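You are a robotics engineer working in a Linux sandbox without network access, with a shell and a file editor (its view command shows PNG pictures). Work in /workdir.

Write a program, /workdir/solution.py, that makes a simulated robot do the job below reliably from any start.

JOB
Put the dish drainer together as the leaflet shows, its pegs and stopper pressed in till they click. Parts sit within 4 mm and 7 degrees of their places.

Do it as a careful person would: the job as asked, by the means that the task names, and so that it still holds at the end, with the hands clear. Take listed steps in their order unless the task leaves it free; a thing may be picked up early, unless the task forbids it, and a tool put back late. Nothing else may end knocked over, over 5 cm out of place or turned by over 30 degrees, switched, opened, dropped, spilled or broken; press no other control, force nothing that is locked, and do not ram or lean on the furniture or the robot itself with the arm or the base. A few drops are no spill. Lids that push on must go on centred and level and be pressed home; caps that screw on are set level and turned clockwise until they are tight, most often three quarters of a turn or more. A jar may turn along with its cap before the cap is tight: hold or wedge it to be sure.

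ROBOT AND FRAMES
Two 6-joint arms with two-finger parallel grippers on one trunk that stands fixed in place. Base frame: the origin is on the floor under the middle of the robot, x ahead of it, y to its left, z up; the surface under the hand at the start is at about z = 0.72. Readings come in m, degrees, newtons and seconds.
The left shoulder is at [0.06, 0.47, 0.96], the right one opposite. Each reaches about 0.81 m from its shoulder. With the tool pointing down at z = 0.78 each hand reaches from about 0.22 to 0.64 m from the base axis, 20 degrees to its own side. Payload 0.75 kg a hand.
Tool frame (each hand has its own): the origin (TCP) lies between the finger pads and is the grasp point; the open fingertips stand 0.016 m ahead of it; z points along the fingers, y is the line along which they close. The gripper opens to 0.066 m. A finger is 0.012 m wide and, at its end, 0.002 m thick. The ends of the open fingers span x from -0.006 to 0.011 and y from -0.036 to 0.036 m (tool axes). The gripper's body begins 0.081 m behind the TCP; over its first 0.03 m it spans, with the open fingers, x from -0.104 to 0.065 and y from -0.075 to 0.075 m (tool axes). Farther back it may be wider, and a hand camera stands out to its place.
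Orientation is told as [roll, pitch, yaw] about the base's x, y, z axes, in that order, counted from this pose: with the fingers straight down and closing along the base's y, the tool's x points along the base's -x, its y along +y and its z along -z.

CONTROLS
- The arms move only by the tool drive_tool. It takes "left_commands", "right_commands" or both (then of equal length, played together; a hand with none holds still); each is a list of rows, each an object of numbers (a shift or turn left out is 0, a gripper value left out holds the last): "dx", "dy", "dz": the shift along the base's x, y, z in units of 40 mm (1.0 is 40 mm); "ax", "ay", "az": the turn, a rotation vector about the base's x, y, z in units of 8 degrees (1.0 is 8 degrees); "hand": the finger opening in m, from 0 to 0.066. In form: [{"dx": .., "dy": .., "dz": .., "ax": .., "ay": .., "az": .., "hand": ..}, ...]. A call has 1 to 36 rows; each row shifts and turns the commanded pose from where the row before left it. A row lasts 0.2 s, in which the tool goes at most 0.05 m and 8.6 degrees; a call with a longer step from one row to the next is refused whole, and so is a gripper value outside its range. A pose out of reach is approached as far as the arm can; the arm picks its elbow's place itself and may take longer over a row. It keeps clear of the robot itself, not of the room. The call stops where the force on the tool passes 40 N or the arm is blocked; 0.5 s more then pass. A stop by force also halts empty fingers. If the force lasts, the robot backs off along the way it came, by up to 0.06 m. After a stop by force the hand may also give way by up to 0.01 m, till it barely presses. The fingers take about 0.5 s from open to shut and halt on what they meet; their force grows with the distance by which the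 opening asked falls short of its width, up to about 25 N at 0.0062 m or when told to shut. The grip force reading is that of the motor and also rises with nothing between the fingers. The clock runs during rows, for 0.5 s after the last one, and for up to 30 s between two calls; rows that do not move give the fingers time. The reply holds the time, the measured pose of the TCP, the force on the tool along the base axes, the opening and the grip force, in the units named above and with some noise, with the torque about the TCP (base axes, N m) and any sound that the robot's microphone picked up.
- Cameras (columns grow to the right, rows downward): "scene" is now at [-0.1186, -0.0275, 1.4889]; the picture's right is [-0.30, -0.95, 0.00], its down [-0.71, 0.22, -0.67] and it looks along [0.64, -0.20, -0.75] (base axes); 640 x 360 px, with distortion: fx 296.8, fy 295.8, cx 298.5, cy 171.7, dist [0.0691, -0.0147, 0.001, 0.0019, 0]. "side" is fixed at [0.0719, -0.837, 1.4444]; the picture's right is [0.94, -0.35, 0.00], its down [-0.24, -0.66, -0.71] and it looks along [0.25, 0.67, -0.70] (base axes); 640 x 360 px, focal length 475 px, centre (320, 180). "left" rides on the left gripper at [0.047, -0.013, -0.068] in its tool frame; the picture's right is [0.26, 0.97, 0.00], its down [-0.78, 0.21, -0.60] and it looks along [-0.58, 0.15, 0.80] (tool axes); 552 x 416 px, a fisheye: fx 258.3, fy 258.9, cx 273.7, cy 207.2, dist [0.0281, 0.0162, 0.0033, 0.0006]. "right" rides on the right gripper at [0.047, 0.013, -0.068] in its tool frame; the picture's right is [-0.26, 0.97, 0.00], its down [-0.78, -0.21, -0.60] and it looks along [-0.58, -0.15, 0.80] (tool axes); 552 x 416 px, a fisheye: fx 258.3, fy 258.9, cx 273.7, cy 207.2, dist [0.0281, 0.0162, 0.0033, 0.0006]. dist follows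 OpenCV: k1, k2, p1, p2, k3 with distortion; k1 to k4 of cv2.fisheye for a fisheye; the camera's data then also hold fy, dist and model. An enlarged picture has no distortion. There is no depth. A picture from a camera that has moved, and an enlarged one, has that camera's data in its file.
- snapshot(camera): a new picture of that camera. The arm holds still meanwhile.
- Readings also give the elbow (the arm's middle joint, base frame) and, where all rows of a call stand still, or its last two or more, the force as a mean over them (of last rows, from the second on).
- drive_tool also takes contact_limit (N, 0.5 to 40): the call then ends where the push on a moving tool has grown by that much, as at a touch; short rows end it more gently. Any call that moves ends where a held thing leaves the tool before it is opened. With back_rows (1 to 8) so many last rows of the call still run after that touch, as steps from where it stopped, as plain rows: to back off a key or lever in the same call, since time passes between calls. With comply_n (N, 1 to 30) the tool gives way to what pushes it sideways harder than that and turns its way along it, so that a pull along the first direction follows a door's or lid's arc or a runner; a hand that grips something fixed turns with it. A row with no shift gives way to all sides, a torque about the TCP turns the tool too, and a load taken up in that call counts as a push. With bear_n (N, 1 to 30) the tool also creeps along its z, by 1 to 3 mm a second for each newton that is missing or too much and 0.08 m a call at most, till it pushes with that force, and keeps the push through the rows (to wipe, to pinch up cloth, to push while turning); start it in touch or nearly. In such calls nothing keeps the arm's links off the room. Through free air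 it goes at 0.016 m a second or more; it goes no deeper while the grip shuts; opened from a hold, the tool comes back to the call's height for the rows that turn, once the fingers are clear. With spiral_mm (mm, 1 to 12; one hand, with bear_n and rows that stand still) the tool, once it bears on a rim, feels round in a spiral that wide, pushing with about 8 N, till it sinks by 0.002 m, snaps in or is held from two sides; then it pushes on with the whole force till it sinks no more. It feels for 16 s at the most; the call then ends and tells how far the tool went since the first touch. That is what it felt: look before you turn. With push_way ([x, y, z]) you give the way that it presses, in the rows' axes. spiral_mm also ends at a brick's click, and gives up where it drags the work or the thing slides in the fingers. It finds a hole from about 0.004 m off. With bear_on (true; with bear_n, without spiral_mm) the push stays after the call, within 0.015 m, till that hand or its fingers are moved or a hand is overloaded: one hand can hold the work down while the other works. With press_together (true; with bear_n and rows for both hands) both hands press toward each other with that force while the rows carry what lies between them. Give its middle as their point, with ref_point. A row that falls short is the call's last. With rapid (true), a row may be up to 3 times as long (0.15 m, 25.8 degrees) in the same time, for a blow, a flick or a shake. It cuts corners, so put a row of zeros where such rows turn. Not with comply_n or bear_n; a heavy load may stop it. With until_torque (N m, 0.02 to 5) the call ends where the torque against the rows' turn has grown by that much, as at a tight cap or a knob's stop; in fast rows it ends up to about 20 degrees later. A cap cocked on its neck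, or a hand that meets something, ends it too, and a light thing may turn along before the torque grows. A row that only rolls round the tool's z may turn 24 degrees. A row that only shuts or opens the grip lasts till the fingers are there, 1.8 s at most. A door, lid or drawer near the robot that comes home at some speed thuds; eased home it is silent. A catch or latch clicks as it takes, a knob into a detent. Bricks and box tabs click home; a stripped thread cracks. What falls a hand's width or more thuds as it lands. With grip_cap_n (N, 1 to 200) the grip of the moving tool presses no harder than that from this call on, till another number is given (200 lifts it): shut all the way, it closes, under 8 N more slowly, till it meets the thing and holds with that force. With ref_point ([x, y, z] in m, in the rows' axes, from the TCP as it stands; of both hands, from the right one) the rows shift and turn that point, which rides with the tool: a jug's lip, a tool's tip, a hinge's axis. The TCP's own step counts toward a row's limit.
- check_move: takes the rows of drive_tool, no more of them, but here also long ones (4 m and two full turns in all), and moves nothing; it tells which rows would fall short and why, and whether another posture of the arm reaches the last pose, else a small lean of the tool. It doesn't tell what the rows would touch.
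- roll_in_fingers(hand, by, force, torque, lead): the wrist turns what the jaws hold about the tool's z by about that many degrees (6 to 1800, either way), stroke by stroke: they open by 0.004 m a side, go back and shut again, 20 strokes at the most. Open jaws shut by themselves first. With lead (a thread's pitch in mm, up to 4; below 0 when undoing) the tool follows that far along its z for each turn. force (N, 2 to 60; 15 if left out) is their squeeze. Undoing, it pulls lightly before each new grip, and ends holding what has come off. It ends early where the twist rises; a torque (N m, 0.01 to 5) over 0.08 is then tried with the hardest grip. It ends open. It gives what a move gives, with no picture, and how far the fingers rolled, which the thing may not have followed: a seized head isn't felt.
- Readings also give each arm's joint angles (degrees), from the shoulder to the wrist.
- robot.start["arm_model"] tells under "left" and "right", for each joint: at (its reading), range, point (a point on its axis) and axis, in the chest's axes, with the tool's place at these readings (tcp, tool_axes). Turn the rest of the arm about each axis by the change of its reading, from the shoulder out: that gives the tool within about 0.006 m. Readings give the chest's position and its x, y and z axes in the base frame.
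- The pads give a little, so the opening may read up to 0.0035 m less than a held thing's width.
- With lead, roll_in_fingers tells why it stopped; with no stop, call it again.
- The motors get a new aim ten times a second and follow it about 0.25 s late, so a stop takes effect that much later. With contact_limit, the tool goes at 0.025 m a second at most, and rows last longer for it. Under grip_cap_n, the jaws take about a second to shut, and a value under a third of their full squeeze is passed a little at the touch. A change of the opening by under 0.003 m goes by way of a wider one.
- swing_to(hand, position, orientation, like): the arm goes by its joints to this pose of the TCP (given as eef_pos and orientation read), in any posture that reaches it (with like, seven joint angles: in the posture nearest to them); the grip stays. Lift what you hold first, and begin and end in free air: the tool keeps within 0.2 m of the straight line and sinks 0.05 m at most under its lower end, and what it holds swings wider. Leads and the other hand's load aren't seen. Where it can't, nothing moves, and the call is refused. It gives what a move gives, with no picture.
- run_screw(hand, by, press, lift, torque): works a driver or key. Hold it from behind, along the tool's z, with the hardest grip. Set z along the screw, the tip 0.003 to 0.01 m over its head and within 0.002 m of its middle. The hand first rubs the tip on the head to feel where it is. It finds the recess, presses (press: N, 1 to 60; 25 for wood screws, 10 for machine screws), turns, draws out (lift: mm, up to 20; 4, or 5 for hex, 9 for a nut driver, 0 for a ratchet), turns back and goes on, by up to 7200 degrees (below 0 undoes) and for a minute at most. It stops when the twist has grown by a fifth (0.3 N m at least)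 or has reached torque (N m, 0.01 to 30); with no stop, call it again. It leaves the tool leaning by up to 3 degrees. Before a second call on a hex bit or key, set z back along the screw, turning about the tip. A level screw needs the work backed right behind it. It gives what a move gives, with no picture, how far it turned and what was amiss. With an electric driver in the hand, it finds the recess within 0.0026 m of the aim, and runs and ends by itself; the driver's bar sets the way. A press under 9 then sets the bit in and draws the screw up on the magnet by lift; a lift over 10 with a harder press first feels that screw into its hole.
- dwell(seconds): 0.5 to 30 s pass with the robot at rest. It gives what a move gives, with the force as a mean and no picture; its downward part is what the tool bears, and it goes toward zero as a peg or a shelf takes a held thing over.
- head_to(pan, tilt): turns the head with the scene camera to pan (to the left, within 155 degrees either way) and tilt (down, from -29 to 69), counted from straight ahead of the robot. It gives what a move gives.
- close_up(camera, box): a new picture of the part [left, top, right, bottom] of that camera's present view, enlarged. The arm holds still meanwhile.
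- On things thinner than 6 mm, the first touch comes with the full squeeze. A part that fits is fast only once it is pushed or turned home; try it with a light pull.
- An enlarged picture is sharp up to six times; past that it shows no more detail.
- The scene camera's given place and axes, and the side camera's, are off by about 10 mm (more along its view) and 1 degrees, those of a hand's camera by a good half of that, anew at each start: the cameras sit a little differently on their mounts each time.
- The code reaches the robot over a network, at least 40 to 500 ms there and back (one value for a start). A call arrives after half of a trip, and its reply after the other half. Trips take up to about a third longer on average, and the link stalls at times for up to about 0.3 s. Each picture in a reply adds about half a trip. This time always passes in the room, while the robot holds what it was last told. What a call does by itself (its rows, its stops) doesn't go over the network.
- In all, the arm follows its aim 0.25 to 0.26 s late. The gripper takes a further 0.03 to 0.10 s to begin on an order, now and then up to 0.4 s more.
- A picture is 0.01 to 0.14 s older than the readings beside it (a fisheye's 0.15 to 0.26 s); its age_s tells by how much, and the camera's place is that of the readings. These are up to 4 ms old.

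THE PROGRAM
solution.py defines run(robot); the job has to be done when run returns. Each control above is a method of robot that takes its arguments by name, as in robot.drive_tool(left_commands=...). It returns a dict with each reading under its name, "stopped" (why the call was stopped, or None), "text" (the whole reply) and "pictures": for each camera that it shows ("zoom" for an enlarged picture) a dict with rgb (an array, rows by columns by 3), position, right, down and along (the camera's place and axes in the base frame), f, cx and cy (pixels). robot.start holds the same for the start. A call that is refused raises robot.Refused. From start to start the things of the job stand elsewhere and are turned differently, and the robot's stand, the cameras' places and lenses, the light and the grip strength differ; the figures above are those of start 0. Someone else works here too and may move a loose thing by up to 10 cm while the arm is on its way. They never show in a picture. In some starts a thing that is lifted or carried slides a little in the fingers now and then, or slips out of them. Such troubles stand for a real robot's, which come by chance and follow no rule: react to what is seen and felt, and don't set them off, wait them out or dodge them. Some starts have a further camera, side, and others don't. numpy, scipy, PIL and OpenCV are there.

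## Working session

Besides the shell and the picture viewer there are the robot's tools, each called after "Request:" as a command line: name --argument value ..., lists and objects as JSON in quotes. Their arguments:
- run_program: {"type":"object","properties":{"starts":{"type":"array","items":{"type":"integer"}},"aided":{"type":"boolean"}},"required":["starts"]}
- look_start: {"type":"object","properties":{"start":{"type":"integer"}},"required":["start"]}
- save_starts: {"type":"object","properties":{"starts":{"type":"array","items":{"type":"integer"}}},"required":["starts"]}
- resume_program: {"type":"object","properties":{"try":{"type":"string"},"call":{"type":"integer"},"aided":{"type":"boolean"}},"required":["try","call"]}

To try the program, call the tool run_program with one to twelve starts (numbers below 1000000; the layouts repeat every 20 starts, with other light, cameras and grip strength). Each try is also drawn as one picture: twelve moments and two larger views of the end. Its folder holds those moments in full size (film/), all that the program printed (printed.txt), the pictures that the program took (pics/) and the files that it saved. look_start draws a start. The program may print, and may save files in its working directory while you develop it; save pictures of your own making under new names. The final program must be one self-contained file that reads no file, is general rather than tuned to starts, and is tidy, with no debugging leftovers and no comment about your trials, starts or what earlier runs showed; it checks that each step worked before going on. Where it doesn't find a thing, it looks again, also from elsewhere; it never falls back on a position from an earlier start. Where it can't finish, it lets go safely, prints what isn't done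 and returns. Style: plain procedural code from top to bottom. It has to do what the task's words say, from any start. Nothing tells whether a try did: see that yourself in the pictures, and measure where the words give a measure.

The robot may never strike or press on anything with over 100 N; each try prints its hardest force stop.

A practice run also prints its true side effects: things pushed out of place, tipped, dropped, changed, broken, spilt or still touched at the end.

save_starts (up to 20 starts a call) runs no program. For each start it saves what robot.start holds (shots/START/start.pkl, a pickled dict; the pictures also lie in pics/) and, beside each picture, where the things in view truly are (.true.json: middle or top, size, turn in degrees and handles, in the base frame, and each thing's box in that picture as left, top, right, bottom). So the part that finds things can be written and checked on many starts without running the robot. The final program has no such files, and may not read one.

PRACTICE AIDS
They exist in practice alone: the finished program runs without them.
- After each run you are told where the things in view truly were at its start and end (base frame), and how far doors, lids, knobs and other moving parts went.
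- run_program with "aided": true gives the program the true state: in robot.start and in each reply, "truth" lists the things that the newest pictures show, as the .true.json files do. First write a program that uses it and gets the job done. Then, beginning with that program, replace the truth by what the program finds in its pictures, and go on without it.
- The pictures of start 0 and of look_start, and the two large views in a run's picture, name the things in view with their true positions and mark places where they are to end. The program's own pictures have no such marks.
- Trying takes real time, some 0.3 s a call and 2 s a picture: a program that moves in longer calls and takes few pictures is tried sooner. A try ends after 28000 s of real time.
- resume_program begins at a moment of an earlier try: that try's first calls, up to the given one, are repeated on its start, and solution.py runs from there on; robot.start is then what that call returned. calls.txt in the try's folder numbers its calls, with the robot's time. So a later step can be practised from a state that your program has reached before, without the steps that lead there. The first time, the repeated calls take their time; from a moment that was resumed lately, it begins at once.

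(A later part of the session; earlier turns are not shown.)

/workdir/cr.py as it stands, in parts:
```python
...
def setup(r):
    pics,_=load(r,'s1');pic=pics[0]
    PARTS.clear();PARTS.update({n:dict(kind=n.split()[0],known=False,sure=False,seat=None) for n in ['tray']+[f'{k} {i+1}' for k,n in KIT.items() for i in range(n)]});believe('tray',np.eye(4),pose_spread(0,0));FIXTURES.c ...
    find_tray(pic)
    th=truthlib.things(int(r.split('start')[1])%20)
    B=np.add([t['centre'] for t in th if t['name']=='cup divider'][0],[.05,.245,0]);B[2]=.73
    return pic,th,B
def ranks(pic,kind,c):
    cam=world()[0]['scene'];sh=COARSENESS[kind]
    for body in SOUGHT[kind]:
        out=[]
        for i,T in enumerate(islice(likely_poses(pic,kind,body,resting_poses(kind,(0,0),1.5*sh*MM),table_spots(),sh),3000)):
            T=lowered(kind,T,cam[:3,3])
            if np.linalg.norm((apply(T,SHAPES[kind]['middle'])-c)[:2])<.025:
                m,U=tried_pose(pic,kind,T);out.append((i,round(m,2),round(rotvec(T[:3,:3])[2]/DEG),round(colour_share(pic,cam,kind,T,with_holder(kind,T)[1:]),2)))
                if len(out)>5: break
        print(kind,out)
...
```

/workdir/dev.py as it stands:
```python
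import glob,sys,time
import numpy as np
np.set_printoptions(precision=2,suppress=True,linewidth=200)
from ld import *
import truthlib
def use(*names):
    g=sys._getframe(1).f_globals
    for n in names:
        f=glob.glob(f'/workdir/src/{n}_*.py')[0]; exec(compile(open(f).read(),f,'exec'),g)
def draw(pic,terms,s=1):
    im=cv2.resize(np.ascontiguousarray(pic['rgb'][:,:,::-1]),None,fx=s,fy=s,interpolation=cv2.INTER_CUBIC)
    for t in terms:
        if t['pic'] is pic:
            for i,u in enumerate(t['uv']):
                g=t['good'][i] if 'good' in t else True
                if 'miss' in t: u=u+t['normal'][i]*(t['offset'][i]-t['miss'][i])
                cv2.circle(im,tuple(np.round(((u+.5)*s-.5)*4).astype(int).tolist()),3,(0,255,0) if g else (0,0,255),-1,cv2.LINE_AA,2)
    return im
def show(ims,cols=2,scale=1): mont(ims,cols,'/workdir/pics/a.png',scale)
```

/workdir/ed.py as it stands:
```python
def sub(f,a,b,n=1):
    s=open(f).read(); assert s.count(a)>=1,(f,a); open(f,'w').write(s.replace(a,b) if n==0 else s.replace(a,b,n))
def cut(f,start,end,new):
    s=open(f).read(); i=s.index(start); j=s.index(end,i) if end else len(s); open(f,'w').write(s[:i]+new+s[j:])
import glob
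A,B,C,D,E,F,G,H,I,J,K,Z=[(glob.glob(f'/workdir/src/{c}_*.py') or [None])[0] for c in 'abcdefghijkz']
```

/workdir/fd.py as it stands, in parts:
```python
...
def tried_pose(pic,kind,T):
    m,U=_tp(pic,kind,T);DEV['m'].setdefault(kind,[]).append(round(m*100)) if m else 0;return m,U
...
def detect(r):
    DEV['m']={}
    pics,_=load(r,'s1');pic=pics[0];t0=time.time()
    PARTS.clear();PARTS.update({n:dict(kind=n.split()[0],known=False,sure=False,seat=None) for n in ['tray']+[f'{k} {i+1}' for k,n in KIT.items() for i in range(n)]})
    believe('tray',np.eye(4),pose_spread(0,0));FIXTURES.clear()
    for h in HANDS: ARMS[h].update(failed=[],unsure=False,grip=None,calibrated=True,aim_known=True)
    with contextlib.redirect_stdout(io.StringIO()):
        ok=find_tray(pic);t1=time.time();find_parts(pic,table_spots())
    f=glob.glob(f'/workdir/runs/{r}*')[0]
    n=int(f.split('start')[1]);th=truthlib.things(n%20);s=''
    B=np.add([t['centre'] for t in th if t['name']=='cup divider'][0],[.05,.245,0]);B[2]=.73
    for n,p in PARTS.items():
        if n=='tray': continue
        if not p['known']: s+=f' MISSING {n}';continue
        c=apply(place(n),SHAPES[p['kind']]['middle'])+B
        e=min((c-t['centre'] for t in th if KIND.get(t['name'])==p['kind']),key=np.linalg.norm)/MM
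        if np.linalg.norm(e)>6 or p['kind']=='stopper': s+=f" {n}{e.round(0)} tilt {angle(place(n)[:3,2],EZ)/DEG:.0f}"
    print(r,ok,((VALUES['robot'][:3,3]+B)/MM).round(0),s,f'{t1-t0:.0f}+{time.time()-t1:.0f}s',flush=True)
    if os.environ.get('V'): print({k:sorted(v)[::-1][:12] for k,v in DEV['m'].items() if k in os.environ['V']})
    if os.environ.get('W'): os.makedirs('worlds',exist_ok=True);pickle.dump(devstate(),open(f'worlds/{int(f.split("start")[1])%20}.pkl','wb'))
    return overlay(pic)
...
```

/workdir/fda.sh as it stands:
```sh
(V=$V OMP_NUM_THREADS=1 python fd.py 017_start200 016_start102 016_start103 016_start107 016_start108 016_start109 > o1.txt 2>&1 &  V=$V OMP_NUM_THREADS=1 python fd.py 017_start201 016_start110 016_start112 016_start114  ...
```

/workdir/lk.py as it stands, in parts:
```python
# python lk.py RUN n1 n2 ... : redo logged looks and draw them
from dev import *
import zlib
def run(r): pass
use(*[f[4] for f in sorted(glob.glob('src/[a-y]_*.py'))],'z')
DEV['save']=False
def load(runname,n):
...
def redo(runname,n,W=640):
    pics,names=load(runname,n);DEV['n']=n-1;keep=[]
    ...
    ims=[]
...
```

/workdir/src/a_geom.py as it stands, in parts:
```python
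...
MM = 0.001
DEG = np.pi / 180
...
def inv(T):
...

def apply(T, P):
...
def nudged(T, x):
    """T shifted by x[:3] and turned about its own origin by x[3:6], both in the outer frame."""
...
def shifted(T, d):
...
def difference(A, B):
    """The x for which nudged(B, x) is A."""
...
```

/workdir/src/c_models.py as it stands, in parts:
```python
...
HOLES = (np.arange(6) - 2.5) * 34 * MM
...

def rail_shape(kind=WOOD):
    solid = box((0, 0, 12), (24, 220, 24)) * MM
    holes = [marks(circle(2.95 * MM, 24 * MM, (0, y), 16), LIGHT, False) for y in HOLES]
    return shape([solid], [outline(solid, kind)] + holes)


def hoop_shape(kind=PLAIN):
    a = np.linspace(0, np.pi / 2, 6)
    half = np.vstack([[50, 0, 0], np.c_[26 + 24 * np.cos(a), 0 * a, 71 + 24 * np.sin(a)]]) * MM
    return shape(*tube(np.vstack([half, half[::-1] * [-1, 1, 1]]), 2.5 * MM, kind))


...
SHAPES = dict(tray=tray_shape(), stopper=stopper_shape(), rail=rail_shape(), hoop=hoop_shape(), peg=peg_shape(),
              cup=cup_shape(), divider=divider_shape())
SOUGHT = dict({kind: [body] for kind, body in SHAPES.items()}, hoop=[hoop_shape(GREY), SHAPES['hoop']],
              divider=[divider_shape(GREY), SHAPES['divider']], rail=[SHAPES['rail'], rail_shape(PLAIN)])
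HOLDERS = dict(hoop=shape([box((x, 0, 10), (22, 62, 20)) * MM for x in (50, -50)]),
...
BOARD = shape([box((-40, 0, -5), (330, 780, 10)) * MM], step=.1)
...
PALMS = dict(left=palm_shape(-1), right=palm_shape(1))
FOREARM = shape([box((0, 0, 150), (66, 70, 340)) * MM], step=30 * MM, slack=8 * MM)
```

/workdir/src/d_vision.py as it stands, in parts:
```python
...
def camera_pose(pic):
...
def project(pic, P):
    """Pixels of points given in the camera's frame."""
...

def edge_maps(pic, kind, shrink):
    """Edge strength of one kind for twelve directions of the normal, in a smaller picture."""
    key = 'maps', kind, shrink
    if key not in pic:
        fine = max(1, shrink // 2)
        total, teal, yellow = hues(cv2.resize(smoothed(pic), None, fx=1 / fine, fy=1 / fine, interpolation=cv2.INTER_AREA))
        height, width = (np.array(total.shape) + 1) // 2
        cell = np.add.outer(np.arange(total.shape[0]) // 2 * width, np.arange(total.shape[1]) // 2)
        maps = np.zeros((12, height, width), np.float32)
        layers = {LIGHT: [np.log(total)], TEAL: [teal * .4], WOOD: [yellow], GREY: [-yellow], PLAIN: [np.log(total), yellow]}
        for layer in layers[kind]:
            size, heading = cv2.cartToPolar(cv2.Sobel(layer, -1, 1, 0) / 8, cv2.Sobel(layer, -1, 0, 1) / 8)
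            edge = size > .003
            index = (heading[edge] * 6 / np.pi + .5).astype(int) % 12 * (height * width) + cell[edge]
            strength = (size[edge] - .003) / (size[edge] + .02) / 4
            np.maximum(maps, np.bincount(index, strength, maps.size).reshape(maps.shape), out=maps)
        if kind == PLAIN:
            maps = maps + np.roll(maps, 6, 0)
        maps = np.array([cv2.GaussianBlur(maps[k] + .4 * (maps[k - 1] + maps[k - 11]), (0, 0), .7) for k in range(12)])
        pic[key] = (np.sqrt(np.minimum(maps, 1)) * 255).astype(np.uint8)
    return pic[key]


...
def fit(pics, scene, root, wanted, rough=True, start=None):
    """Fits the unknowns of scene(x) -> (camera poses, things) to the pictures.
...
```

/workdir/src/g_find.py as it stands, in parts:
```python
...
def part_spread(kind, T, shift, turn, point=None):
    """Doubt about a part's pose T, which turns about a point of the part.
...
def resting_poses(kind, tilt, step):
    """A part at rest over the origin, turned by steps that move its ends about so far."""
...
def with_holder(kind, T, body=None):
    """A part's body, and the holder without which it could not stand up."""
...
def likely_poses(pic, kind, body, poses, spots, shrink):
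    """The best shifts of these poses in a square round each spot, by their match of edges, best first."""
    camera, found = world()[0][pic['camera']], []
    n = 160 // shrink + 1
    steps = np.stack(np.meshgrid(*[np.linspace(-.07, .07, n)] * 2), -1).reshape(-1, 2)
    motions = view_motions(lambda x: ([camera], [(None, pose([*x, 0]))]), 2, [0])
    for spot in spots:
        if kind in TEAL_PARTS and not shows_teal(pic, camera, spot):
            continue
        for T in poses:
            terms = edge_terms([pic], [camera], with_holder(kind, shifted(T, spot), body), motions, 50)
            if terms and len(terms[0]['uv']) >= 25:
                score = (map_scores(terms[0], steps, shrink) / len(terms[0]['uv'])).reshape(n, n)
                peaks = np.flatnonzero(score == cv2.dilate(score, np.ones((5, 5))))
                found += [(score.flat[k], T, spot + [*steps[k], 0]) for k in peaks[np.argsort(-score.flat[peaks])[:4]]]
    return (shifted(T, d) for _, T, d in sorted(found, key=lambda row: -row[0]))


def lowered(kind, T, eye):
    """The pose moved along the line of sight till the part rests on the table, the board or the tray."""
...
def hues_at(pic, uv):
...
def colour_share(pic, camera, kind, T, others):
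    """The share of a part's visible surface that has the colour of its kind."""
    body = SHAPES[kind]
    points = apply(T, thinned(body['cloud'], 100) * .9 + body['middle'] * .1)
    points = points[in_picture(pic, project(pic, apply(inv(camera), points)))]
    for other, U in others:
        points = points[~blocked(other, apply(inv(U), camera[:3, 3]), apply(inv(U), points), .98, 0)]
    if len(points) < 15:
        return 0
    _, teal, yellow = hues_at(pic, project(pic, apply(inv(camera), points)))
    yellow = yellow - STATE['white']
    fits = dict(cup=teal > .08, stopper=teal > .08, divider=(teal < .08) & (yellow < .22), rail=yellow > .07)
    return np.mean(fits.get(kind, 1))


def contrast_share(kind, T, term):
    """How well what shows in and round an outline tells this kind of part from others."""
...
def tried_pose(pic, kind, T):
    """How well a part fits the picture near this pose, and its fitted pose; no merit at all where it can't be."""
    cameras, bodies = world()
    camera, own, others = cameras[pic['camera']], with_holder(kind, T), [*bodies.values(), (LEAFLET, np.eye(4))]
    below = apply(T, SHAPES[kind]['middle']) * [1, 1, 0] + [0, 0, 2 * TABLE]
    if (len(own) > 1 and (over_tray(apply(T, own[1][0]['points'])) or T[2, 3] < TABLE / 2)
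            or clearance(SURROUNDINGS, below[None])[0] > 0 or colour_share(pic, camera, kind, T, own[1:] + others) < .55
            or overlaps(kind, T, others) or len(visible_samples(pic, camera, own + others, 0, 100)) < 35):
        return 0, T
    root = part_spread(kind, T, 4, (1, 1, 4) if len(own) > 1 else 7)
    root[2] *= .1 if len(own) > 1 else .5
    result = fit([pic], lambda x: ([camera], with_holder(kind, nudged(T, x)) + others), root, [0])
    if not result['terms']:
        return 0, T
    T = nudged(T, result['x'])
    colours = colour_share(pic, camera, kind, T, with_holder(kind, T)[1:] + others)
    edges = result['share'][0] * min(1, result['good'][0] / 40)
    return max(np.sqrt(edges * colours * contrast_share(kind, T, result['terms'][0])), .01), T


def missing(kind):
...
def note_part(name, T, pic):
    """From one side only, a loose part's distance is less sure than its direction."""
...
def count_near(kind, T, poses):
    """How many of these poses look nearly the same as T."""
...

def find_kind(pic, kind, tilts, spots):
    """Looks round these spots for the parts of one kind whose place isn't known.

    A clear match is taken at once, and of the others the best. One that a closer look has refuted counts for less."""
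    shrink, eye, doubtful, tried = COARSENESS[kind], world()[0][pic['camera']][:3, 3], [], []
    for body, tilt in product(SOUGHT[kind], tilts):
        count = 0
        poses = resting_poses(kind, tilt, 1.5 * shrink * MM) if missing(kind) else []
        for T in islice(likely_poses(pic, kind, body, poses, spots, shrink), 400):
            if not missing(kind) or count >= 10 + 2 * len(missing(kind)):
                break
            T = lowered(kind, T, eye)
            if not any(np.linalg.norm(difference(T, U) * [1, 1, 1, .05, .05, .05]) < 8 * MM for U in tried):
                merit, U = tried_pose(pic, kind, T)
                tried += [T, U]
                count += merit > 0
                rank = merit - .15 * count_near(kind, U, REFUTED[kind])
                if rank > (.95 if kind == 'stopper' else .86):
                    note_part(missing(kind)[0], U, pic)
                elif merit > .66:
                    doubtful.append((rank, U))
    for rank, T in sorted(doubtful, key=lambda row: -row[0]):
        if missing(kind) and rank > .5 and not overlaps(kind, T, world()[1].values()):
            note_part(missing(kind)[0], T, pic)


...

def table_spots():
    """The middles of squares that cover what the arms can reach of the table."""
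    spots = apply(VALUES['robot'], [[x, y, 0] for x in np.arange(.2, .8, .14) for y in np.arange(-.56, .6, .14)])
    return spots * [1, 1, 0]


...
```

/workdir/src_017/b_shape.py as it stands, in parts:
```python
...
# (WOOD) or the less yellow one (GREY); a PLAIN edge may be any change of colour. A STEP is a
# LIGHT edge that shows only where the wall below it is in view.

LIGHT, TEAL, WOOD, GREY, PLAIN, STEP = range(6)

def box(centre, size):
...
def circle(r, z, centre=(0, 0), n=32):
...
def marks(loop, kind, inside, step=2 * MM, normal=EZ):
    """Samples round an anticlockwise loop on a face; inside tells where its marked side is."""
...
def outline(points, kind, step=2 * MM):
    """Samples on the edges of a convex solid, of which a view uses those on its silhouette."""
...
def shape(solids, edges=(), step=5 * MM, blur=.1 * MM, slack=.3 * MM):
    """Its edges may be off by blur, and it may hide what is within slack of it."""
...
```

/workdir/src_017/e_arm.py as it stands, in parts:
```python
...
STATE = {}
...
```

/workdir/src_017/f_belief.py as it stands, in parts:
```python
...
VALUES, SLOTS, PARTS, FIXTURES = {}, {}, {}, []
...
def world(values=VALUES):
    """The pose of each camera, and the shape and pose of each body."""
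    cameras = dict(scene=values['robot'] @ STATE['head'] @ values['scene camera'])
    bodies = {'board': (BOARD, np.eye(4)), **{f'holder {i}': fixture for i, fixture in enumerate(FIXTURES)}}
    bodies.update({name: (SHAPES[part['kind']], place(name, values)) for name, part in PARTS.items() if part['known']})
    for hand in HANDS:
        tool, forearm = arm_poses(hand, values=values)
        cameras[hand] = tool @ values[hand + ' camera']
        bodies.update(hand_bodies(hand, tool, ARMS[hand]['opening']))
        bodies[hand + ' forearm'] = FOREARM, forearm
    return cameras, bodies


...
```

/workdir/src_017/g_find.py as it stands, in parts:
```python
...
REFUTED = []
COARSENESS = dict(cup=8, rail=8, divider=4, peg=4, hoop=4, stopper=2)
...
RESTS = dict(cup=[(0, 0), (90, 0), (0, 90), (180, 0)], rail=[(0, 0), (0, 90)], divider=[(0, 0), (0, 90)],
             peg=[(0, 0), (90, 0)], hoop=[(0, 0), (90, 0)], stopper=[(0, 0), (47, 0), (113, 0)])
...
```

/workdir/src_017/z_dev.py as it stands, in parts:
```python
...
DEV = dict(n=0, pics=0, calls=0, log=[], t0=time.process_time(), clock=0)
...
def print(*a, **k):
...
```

```bash
cd /workdir; cat > cr2.py <<'E'
from cr import *
ims=[]
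for r,kind,nm,j in (('017_start200','divider','cup divider',0),('017_start201','divider','cup divider',0),('016_start114','divider','cup divider',0),('016_start119','rail','bamboo rail',0),('016_start103','cup','cutlery cup',0),('017_start201','cup','cutlery cup',0)):
    pic,th,B=setup(r);cam=world()[0]['scene']
    t=[t for t in th if t['name']==nm][j];c=np.array(t['centre'])-B
    best=None
    for T in resting_poses(kind,(0,0),.012):
        T=shifted(T,c-apply(T,SHAPES[kind]['middle']))
        res=fit([pic],lambda x:([cam],with_holder(kind,nudged(T,x))),part_spread(kind,T,4,(1,1,4) if kind=='divider' else 7),[0])
        if res['terms'] and (best is None or res['share'][0]>best['share'][0]): best=res
    print(r,kind,best['good'],best['seen'],best['x'][:3]/MM,best['x'][3:]/DEG)
    u=project(pic,apply(inv(cam),c));w=dict(divider=70,rail=170,cup=115)[kind];s=240/w
    im=draw(pic,[],1)[int(u[1])-w:int(u[1])+w,int(u[0])-w:int(u[0])+w];im=cv2.resize(im,None,fx=s,fy=s,interpolation=cv2.INTER_CUBIC)
    tt=best['terms'][0]
    for i,v in enumerate(tt['uv']):
        v=v+tt['normal'][i]*(tt['offset'][i]-tt['miss'][i])
        cv2.circle(im,tuple((((v-[int(u[0])-w,int(u[1])-w]+.5)*s-.5)*4).round().astype(int).tolist()),4,(0,255,0) if tt['good'][i] else (0,0,255) if tt['strength'][i]>.25 else (255,0,255),-1,cv2.LINE_AA,2)
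    ims.append(im)
show(ims,3)
E
OMP_NUM_THREADS=1 python cr2.py | grep -v tray=
```

```text
017_start200 divider [84] [117] [-1.91  0.42  0.45] [  0.02  -0.33 -20.62]
017_start201 divider [110] [117] [ 1.05 -0.52 -1.87] [0.17 0.05 0.84]
016_start114 divider [102] [117] [ 0.34  0.25 -0.71] [ 0.24 -0.08  0.61]
016_start119 rail [224] [350] [-4.11 -0.05 -0.87] [ 1.77 10.4  24.38]
016_start103 cup [232] [350] [-0.06  4.48  1.51] [ 5.3  -1.33 17.63]
017_start201 cup [242] [350] [-1.25  0.73  2.61] [ 0.11 -0.63 -6.95]
```

View /workdir/pics/a.png

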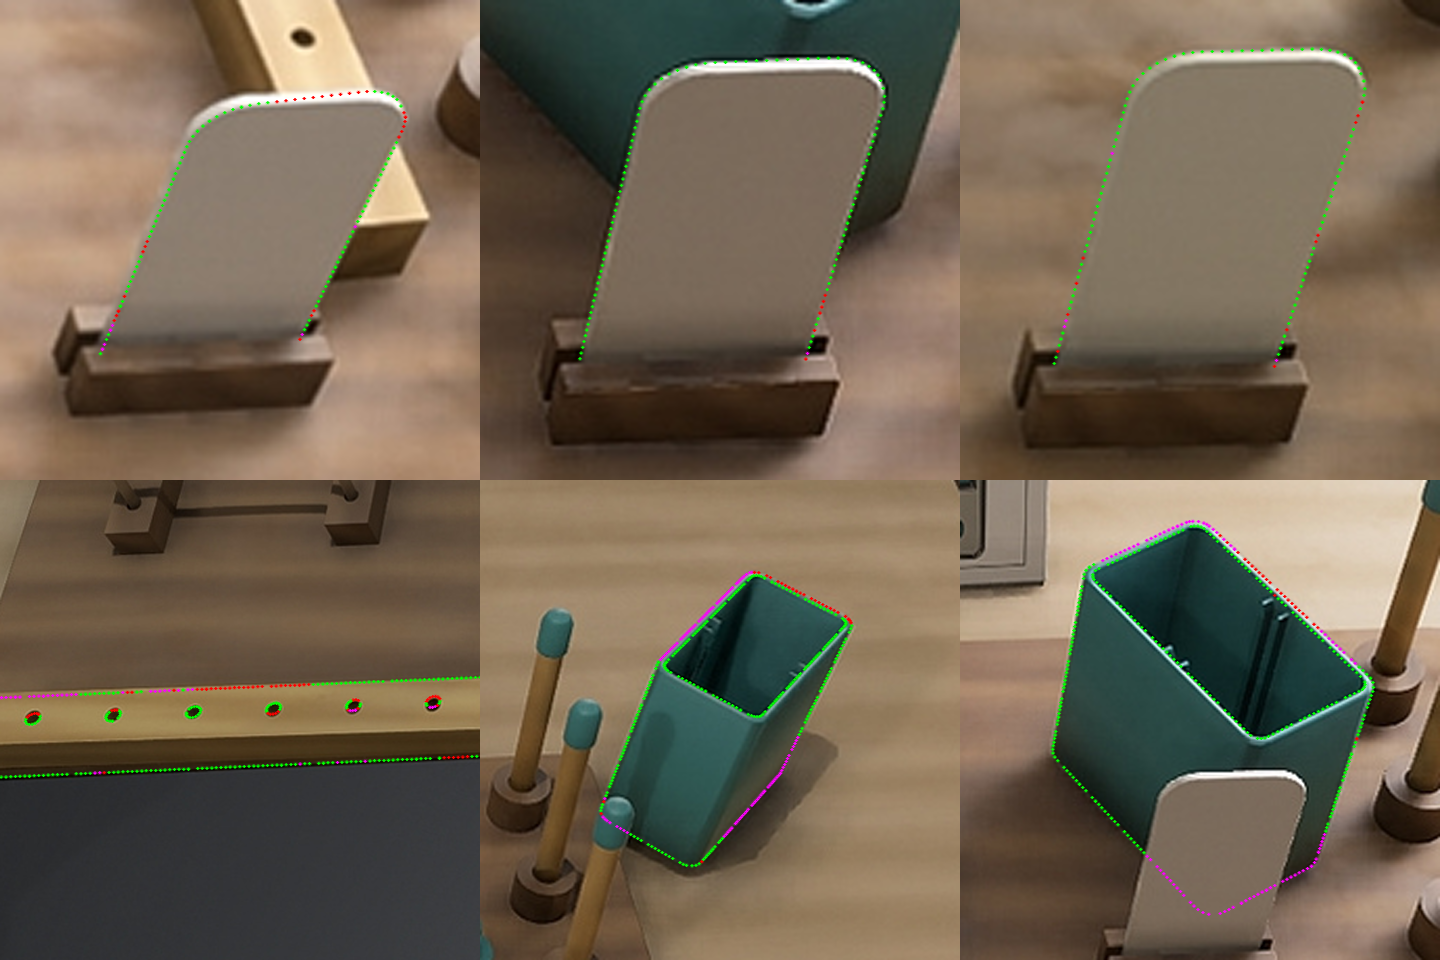

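```bash
cd /workdir; python - <<'E'
import cv2,numpy as np
a=cv2.imread('start0/pics/000_side.png');b=cv2.imread('start0/pics/000_scene.png')
cv2.imwrite('pics/a.png',cv2.resize(np.hstack([a,b]),None,fx=1.3,fy=1.3,interpolation=cv2.INTER_CUBIC))
E
ls shots/0/pics shots/19/pics
```

```text
shots/0/pics:
000_left.json
000_left.png
000_left.true.json
000_right.json
000_right.png
000_right.true.json
000_scene.json
000_scene.png
000_scene.true.json
000_side.json
000_side.png
000_side.true.json

shots/19/pics:
000_left.json
000_left.png
000_left.true.json
000_right.json
000_right.png
000_right.true.json
000_scene.json
000_scene.png
000_scene.true.json
000_side.json
000_side.png
000_side.true.json
```

View /workdir/pics/a.png

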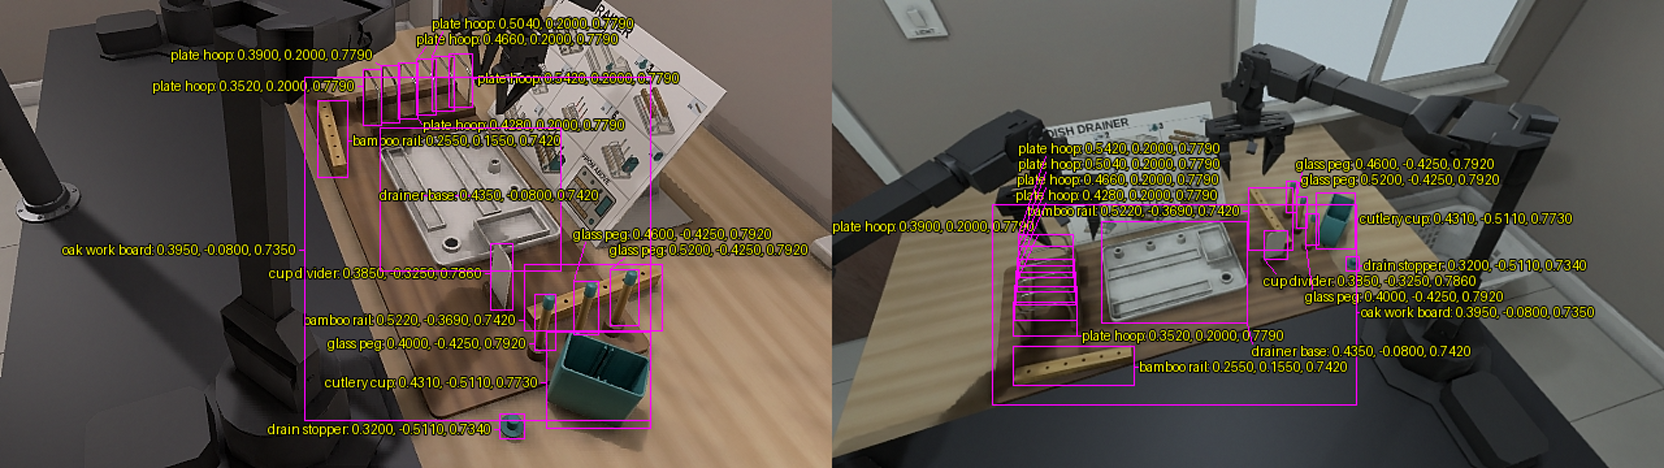

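```bash
cd /workdir; cat > t.py <<'E'
from lk import *
import json
from scipy.optimize import least_squares
def ray(pic,uv):
    r=least_squares(lambda a:project(pic,np.r_[a,1])-uv,[0,0]).x
    return camera_pose(pic)[:3,:3]@np.r_[r,1]
for n in (0,19,16):
  rows=[]
  for cam in ('side','scene'):
    try: pic=pickle.load(open(f'shots/{n}/start.pkl','rb'))['pictures'][cam]
    except KeyError: continue
    im=pic['rgb'].astype(float);dark=(im.sum(2)<260)&(im[...,0]-im[...,2]<6)
    pts=[]
    if cam=='side':
        for v in range(300,356,8):
            u=max(i for i in range(200,420) if dark[v,i-6:i+1].all());pts.append((u+.5,v))
    else:
        for u in range(180,380,25):
            v=min([j for j in range(230,350) if dark[j:j+10,u].all()],default=None)
            if v: pts.append((u,v-.5))
    s=[ray(pic,p) for p in pts];s=[d[0]/-d[2] for d in s];print(n,cam,pic['position'],np.round(s,3))
    rows.append((pic['position'],np.median(s)))
  if len(rows)==2:
    (p,a),(q,b)=rows;z=(p[0]+a*p[2]-q[0]-b*q[2])/(a-b);print('z',z,'x',p[0]+a*(p[2]-z))
E
python t.py
```

```text
0 side [ 0.07 -0.84  1.44] [0.17 0.17 0.17 0.17 0.17 0.17 0.17]
0 scene [-0.12 -0.03  1.49] [0.45 0.45 0.45 0.45 0.45 0.45 0.45 0.45]
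z 0.8393051809135359 x 0.17304441764390047Traceback (most recent call last):
  File "/workdir/t.py", line 16, in <module>
    u=max(i for i in range(200,420) if dark[v,i-6:i+1].all());pts.append((u+.5,v))
ValueError: max() iterable argument is empty
```

```bash
cd /workdir; python - <<'E'
from ed import *
sub(C,"FOREARM = shape","PLATFORM = shape([box((145, 0, 825), (56, 1200, 24)) * MM], step=12 * MM, slack=4 * MM)\nFOREARM = shape")
sub(F,"""    bodies = {'board': (BOARD, np.eye(4)), **{f'holder {i}': fixture for i, fixture in enumerate(FIXTURES)}}
""","""    bodies = dict(board=(BOARD, np.eye(4)), platform=(PLATFORM, values['robot']))
    bodies.update({f'holder {i}': fixture for i, fixture in enumerate(FIXTURES)})
""")
sub(G,"""                peaks = np.flat""","""                score -= .7 * cv2.blur(score, (n // 3, n // 3))
                peaks = np.flat""")
sub(G,"""    _, teal, yellow = hues_at(pic, project(pic, apply(inv(camera), points)))
    yellow = yellow - STATE['white']
    fits = dict(cup=teal > .08, stopper=teal > .08, divider=(teal < .08) & (yellow < .22), rail=yellow > .07)
""","""    total, teal, yellow = hues_at(pic, project(pic, apply(inv(camera), points)))
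    yellow, even = yellow - STATE['white'], abs(total / np.median(total) - 1) < .1
    fits = dict(cup=teal > .08, stopper=teal > .08, divider=even & (teal < .08) & (yellow < .22), rail=yellow > .07)
""")
E
sed -i 's/islice(likely_poses(pic,kind,body,resting_poses(kind,(0,0),1.5\*sh\*MM),table_spots(),sh),3000)/islice(likely_poses(pic,kind,body,resting_poses(kind,(0,0),1.5*sh*MM),table_spots(),sh),1000)/' cr.py
OMP_NUM_THREADS=1 python cr.py | grep -v tray= | sed 's/np.float64//g'
```

```text
017_start200 [-0.05 -0.24  0.06] None
divider [(9, (0.53), 0, (0.73)), (29, (0.44), 166, (0.62)), (81, (0.65), 14, (0.7)), (175, (0.42), 125, (0.66)), (243, (0.44), 111, (0.68)), (244, (0.46), 111, (0.69))]
divider [(26, (0.58), 0, (0.73)), (40, (0.14), 55, (0.71)), (148, (0.66), 14, (0.7)), (163, (0.43), 152, (0.56)), (166, 0, 55, (0.54)), (172, (0.4), 166, (0.57))]
017_start201 [-0.05 -0.24  0.06] None
divider []
divider [(11, (0.75), 0, (0.69)), (24, (0.5), 166, (0.66)), (62, (0.59), 138, (0.77)), (67, (0.43), 152, (0.64)), (82, (0.49), 152, (0.77)), (103, (0.78), 14, (0.73))]
017_start200 [-0.18  0.24  0.01] None
rail [(0, (0.96), 174, (1.0)), (1, (0.34), 0, (1.0)), (14, (0.96), 168, (1.0)), (30, (0.35), 6, (0.91)), (79, (0.29), 12, (0.81)), (559, (0.96), 161, (1.0))]
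rail [(0, (0.96), 174, (1.0)), (1, (0.32), 0, (1.0)), (10, (0.96), 168, (1.0)), (15, (0.96), 6, (0.99)), (70, (0.43), 12, (0.81))]
017_start200 [ 0.09 -0.29  0.01] None
rail [(57, (0.21), 99, (0.84)), (91, (0.25), 106, (0.81)), (138, (0.76), 93, (0.88)), (373, (0.31), 74, (0.96)), (396, (0.21), 124, (0.94)), (401, (0.19), 130, (0.98))]
rail [(104, (0.24), 106, (0.86)), (121, (0.18), 99, (0.84)), (319, (0.76), 93, (0.88)), (325, (0.15), 106, (0.93)), (347, (0.29), 112, (0.95)), (424, (0.26), 87, (0.84))]
016_start119 [-0.19  0.26  0.01] None
rail [(0, (0.99), 0, (1.0)), (13, (1.0), 6, (0.9)), (16, (0.99), 174, (0.96)), (258, (0.54), 12, (0.56)), (358, (0.99), 12, (0.91)), (376, (0.99), 168, (0.88))]
rail [(0, (0.99), 0, (1.0)), (7, (0.99), 6, (0.99)), (12, (0.99), 174, (1.0)), (126, (0.99), 168, (1.0)), (201, (0.35), 12, (0.56)), (208, (0.23), 168, (1.0))]
016_start119 [-0.18 -0.2   0.01] None
rail [(14, (0.99), 19, (0.9)), (27, (0.22), 0, (1.0)), (67, (0.2), 6, (0.91)), (97, (0.99), 25, (0.83)), (135, (0.99), 12, (1.0)), (172, (0.99), 12, (0.98))]
rail [(10, (0.99), 19, (0.98)), (19, (0.26), 0, (1.0)), (25, (0.21), 6, (0.91)), (39, (0.99), 19, (1.0)), (226, (0.99), 12, (0.98)), (239, (0.99), 25, (0.97))]
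```

```bash
cd /workdir; python - <<'E'
from ed import *
sub(B,"""# LIGHT edge that shows only where the wall below it is in view.

LIGHT, TEAL, WOOD, GREY, PLAIN, STEP = range(6)""","""# LIGHT edge that shows only where the wall below it is in view. A SPOT is a small dark dot.

LIGHT, TEAL, WOOD, GREY, PLAIN, STEP, SPOT = range(7)""")
cut(C,"def rail_shape","def hoop_shape",'''def rail_shape(kind=LIGHT):
    solid = box((0, 0, 12), (24, 220, 24)) * MM
    holes = [marks(circle(2.95 * MM, 24 * MM, (0, y), 16), kind, False) for y in HOLES]
    return shape([solid], holes + [outline(solid, WOOD)] * (kind != SPOT))


''')
sub(C,"rail=[SHAPES['rail'], rail_shape(PLAIN)]","rail=[rail_shape(SPOT), SHAPES['rail']]")
sub(D,"""        for layer in layers[kind]:
""","""        if kind == SPOT:
            maps[:] = cv2.dilate(dark_dots(total), np.ones((3, 3)))[::2, ::2]
        for layer in layers.get(kind, []):
""")
sub(D,"def edge_maps",'''def dark_dots(brightness):
    """From 0 to about a half: how much darker each pixel is than those on all sides of it."""
    layer = cv2.GaussianBlur(np.log(brightness), (0, 0), .8)
    xx, yy, xy = (cv2.Sobel(layer, -1, *order) / 4 for order in ((2, 0), (0, 2), (1, 1)))
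    return np.clip(((xx + yy) / 2 - np.hypot((xx - yy) / 2, xy) - .01) / .1, 0, .5)


def edge_maps''')
sub(G,"* .9 + body['middle'] * .1)","* .8 + body['middle'] * .2)")
sub(G,"abs(total / np.median(total) - 1) < .1\n","abs(total / np.median(total) - 1) < .15\n")
cut(G,"def find_kind","def table_spots",'''def note_if_likely(pic, kind, T, least):
    """Notes a part near this pose if it ranks high enough; a pose that a closer look has refuted ranks lower."""
    merit, T = tried_pose(pic, kind, T)
    rank = merit - .12 * count_near(kind, T, REFUTED[kind])
    if merit > .66 and rank > least:
        note_part(missing(kind)[0], T, pic)
    return rank, T


def search_for(pic, kind, tilts, spots):
    """Looks round these spots for missing parts of one kind. Notes clear matches, and gives the others."""
    shrink, eye, doubtful, tried = COARSENESS[kind], world()[0][pic['camera']][:3, 3], [], []
    for body, tilt in product(SOUGHT[kind], tilts):
        enough = len(doubtful) + 12 + 2 * len(missing(kind))
        poses = resting_poses(kind, tilt, 1.5 * shrink * MM) if missing(kind) else []
        for T in islice(likely_poses(pic, kind, body, poses, spots, shrink), 400):
            if not missing(kind) or len(doubtful) >= enough:
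                break
            T = lowered(kind, T, eye)
            if not any(np.linalg.norm(difference(T, U) * [1, 1, 1, .05, .05, .05]) < 8 * MM for U in tried):
                rank, U = note_if_likely(pic, kind, T, .95 if kind == 'stopper' else .86)
                tried += [T, U]
                doubtful += [(rank, kind, U)] * bool(rank > 0)
    return doubtful


def find_parts(pic, spots, fallen):
    """Tall parts first, as they may hide low ones. Doubtful matches are tried again once the clear ones are known."""
    for kinds in ('peg', 'divider', 'cup', 'hoop'), ('rail',), ('stopper',):
        doubtful = [row for kind in kinds
                    for row in search_for(pic, kind, RESTS[kind][:None if fallen or kind == 'stopper' else 1], spots)]
        for least in (.8, .72, .5):
            for rank, kind, T in sorted(doubtful, key=lambda row: -row[0]):
                if missing(kind) and rank > .4:
                    note_if_likely(pic, kind, T, least)


''')
sub(G,"    return max(np.sqrt(edges * colours * contrast_share(kind, T, result['terms'][0])), .01), T","    return np.sqrt(edges * colours * contrast_share(kind, T, result['terms'][0])) + .01, T")
sub('fd.py',"find_parts(pic,table_spots())","find_parts(pic,table_spots(),False)")
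E
V=cup,rail,stopper,divider,peg bash fda.sh
```

```text
017_start200 None [14.  0. -7.]  MISSING rail 2 stopper 1[-1.  2.  2.] tilt 1 7+55s
{peg: [99 99 98] divider: [69 68 67 67 66 63 63 63 63 62 60 59] cup: [88] rail: [97 61 61 60 60 60 60 60 60 60 60 60] stopper: [86 85 82 82 80 66 66 66 66 65 64 64]}
016_start102 None [13.  7.  8.]  stopper 1[ 0. -1.  0.] tilt 41 3+30s
{peg: [99 98 95] divider: [91] cup: [89] rail: [101 98] stopper: [91 90 90 89 88 60 57 56 56 55 54 54]}
016_start103 None [-17.   5.  -0.]  cup 1[ 5. -2. -4.] tilt 6 stopper 1[ 2. -0.  0.] tilt 3 4+32s
{peg: [98 98 93 85 59] divider: [92] cup: [74 73 72 72 72 71 70 70 70 70 70 70] rail: [99 95] stopper: [89 89 77 76 76 75 70 69 69 68 66 66]}
016_start107 None [-4.  5.  1.]  stopper 1[ 1. -1. -1.] tilt 127 4+36s
{peg: [98 97 97] divider: [90] cup: [86 85 84 83 83 51 46 44 43 42 42 40] rail: [101 98 84] stopper: [90 90 90 89 88 88 87 58 58 58 57 57]}
016_start108 None [ -8. -16.  14.]  stopper 1[ 2. -1. -2.] tilt 52 4+28s
{peg: [99 98 82 81 66 50 48 47 47 18 1] divider: [91] cup: [99] rail: [101 100 79 41] stopper: [93 92 91 89 89 88 87 83 83 74 73 69]}
016_start109 None [ -7.  -3. -11.]  stopper 1[ 1. -1. -0.] tilt 3 1+24s
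{peg: [98 97 94] divider: [90] cup: [93] rail: [99 94 76 54] stopper: [94 94 93 92 83 81 81 80 80 79 78 78]}
017_start201 None [-11.  -3. -12.]  stopper 1[-0. -0. -0.] tilt 108 6+32s
{peg: [100 99 99] divider: [81 80 75 64 60 55 54 51 50 47 42 41] cup: [87 71 70 70 50 49 48 48 47 44 41 39] rail: [101 100] stopper: [85 85 85 84 84 84 84 82 78 78 77 77]}
016_start110 None [-7.  9.  2.]  stopper 1[ 0.  0. -1.] tilt 113 4+39s
{peg: [100 97 96] divider: [87 85 41] cup: [86] rail: [97 95] stopper: [87 86 85 85 85 63 63 62 62 61 61 61]}
016_start112 None [-4.  1. -9.]  stopper 1[ 2. -1. -1.] tilt 46 2+26s
{peg: [99 99 92] divider: [88] cup: [80 80 80 80 72 58 43 39 38 37 36 33] rail: [99 99] stopper: [90 90 89 89 89 88 65 64 60 60 58 58]}
016_start114 None [-0.  2. -0.]  stopper 1[1. 0. 0.] tilt 0 2+35s
{peg: [95 94 94] divider: [80 79 78 78 78 74 62 61 60 57 56 55] cup: [93 84] rail: [101 98] stopper: [86 85 80 79 79 79 78 77 77 77 76 75]}
016_start116 None [-21.  10.  21.]  stopper 1[ 1. -0. -2.] tilt 51 2+42s
{peg: [98 98 96] divider: [91] cup: [88] rail: [101 98 80] stopper: [94 93 93 92 91 69 67 67 65 64 61 61]}
016_start119 None [-5.  7. 10.]  MISSING peg 3 stopper 1[ 2. -1. -1.] tilt 106 2+24s
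{peg: [99 74 73 71 59 59 59 59 55 55 55 55] divider: [89] cup: [88] rail: [100 99 83] stopper: [91 90 88 83 79 77 75 74 74 74 72 70]}
```

```bash
cd /workdir; cat > cr2.py <<'E'
from fd import *
import lk
def crop(pic,c,w,terms,W=240):
    cam=world()[0][pic['camera']];u=project(pic,apply(inv(cam),c));s=W/w;o=np.array([int(u[0])-w,int(u[1])-w])
    im=cv2.warpAffine(np.ascontiguousarray(pic['rgb'][:,:,::-1]),np.c_[s*np.eye(2),(.5-o)*s-.5],(2*W,2*W),flags=cv2.INTER_CUBIC)
    for tt in terms:
      for i,v in enumerate(tt['uv']):
        v=v+tt['normal'][i]*(tt['offset'][i]-tt['miss'][i])
        cv2.circle(im,tuple((((v-o+.5)*s-.5)*4).round().astype(int).tolist()),4,(0,255,0) if tt['good'][i] else (0,0,255) if tt['strength'][i]>.25 else (255,0,255),-1,cv2.LINE_AA,2)
    return im
if __name__=='__main__':
  ims=[]
  _nl=lk.note_if_likely;LOG=[]
  def nl(pic,kind,T,least):
    r,U=_nl(pic,kind,T,least);LOG.append((r,kind,U));return r,U
  lk.note_if_likely=nl
  _cs=lk.contrast_share
  def cs(kind,T,term):
    v=_cs(kind,T,term);DEV.setdefault('terms',{})[T.tobytes()]=(term,v);return v
  lk.contrast_share=cs
  for r,kind,sel,w in (('017_start200','rail',[lambda U:U[1,3]<0],130),('016_start119','peg',[lambda U:True],110),('017_start201','stopper',[lambda U:U[2,2]>.9,lambda U:U[2,2]<.5],35)):
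    LOG.clear();detect(r);pic=load.__globals__['DEV']
    for f in sel:
        rows=sorted([x for x in LOG if x[1]==kind and f(x[2]) and .3<x[0] and (kind!='peg' or x[0]<.66)],key=lambda x:-x[0]);m,_,U=rows[0]
        t,v=DEV['terms'][U.tobytes()];print(r,m,U[:3,3]/MM,t['good'].mean(),len(t['good']),v)
        ims.append(crop(t['pic'],apply(U,SHAPES[kind]['middle']),w,[t],200))
  show(ims,4)
E
OMP_NUM_THREADS=1 python cr2.py | grep -v tray=
```

```text
017_start200 None [14.  0. -7.]  MISSING rail 2 stopper 1[-1.  2.  2.] tilt 1 6+45sTraceback (most recent call last):
  File "/workdir/cr2.py", line 24, in <module>
    rows=sorted([x for x in LOG if x[1]==kind and f(x[2]) and .3<x[0] and (kind!='peg' or x[0]<.66)],key=lambda x:-x[0]);m,_,U=rows[0]
                                                                                                                               ~~~~^^^
IndexError: list index out of range
```

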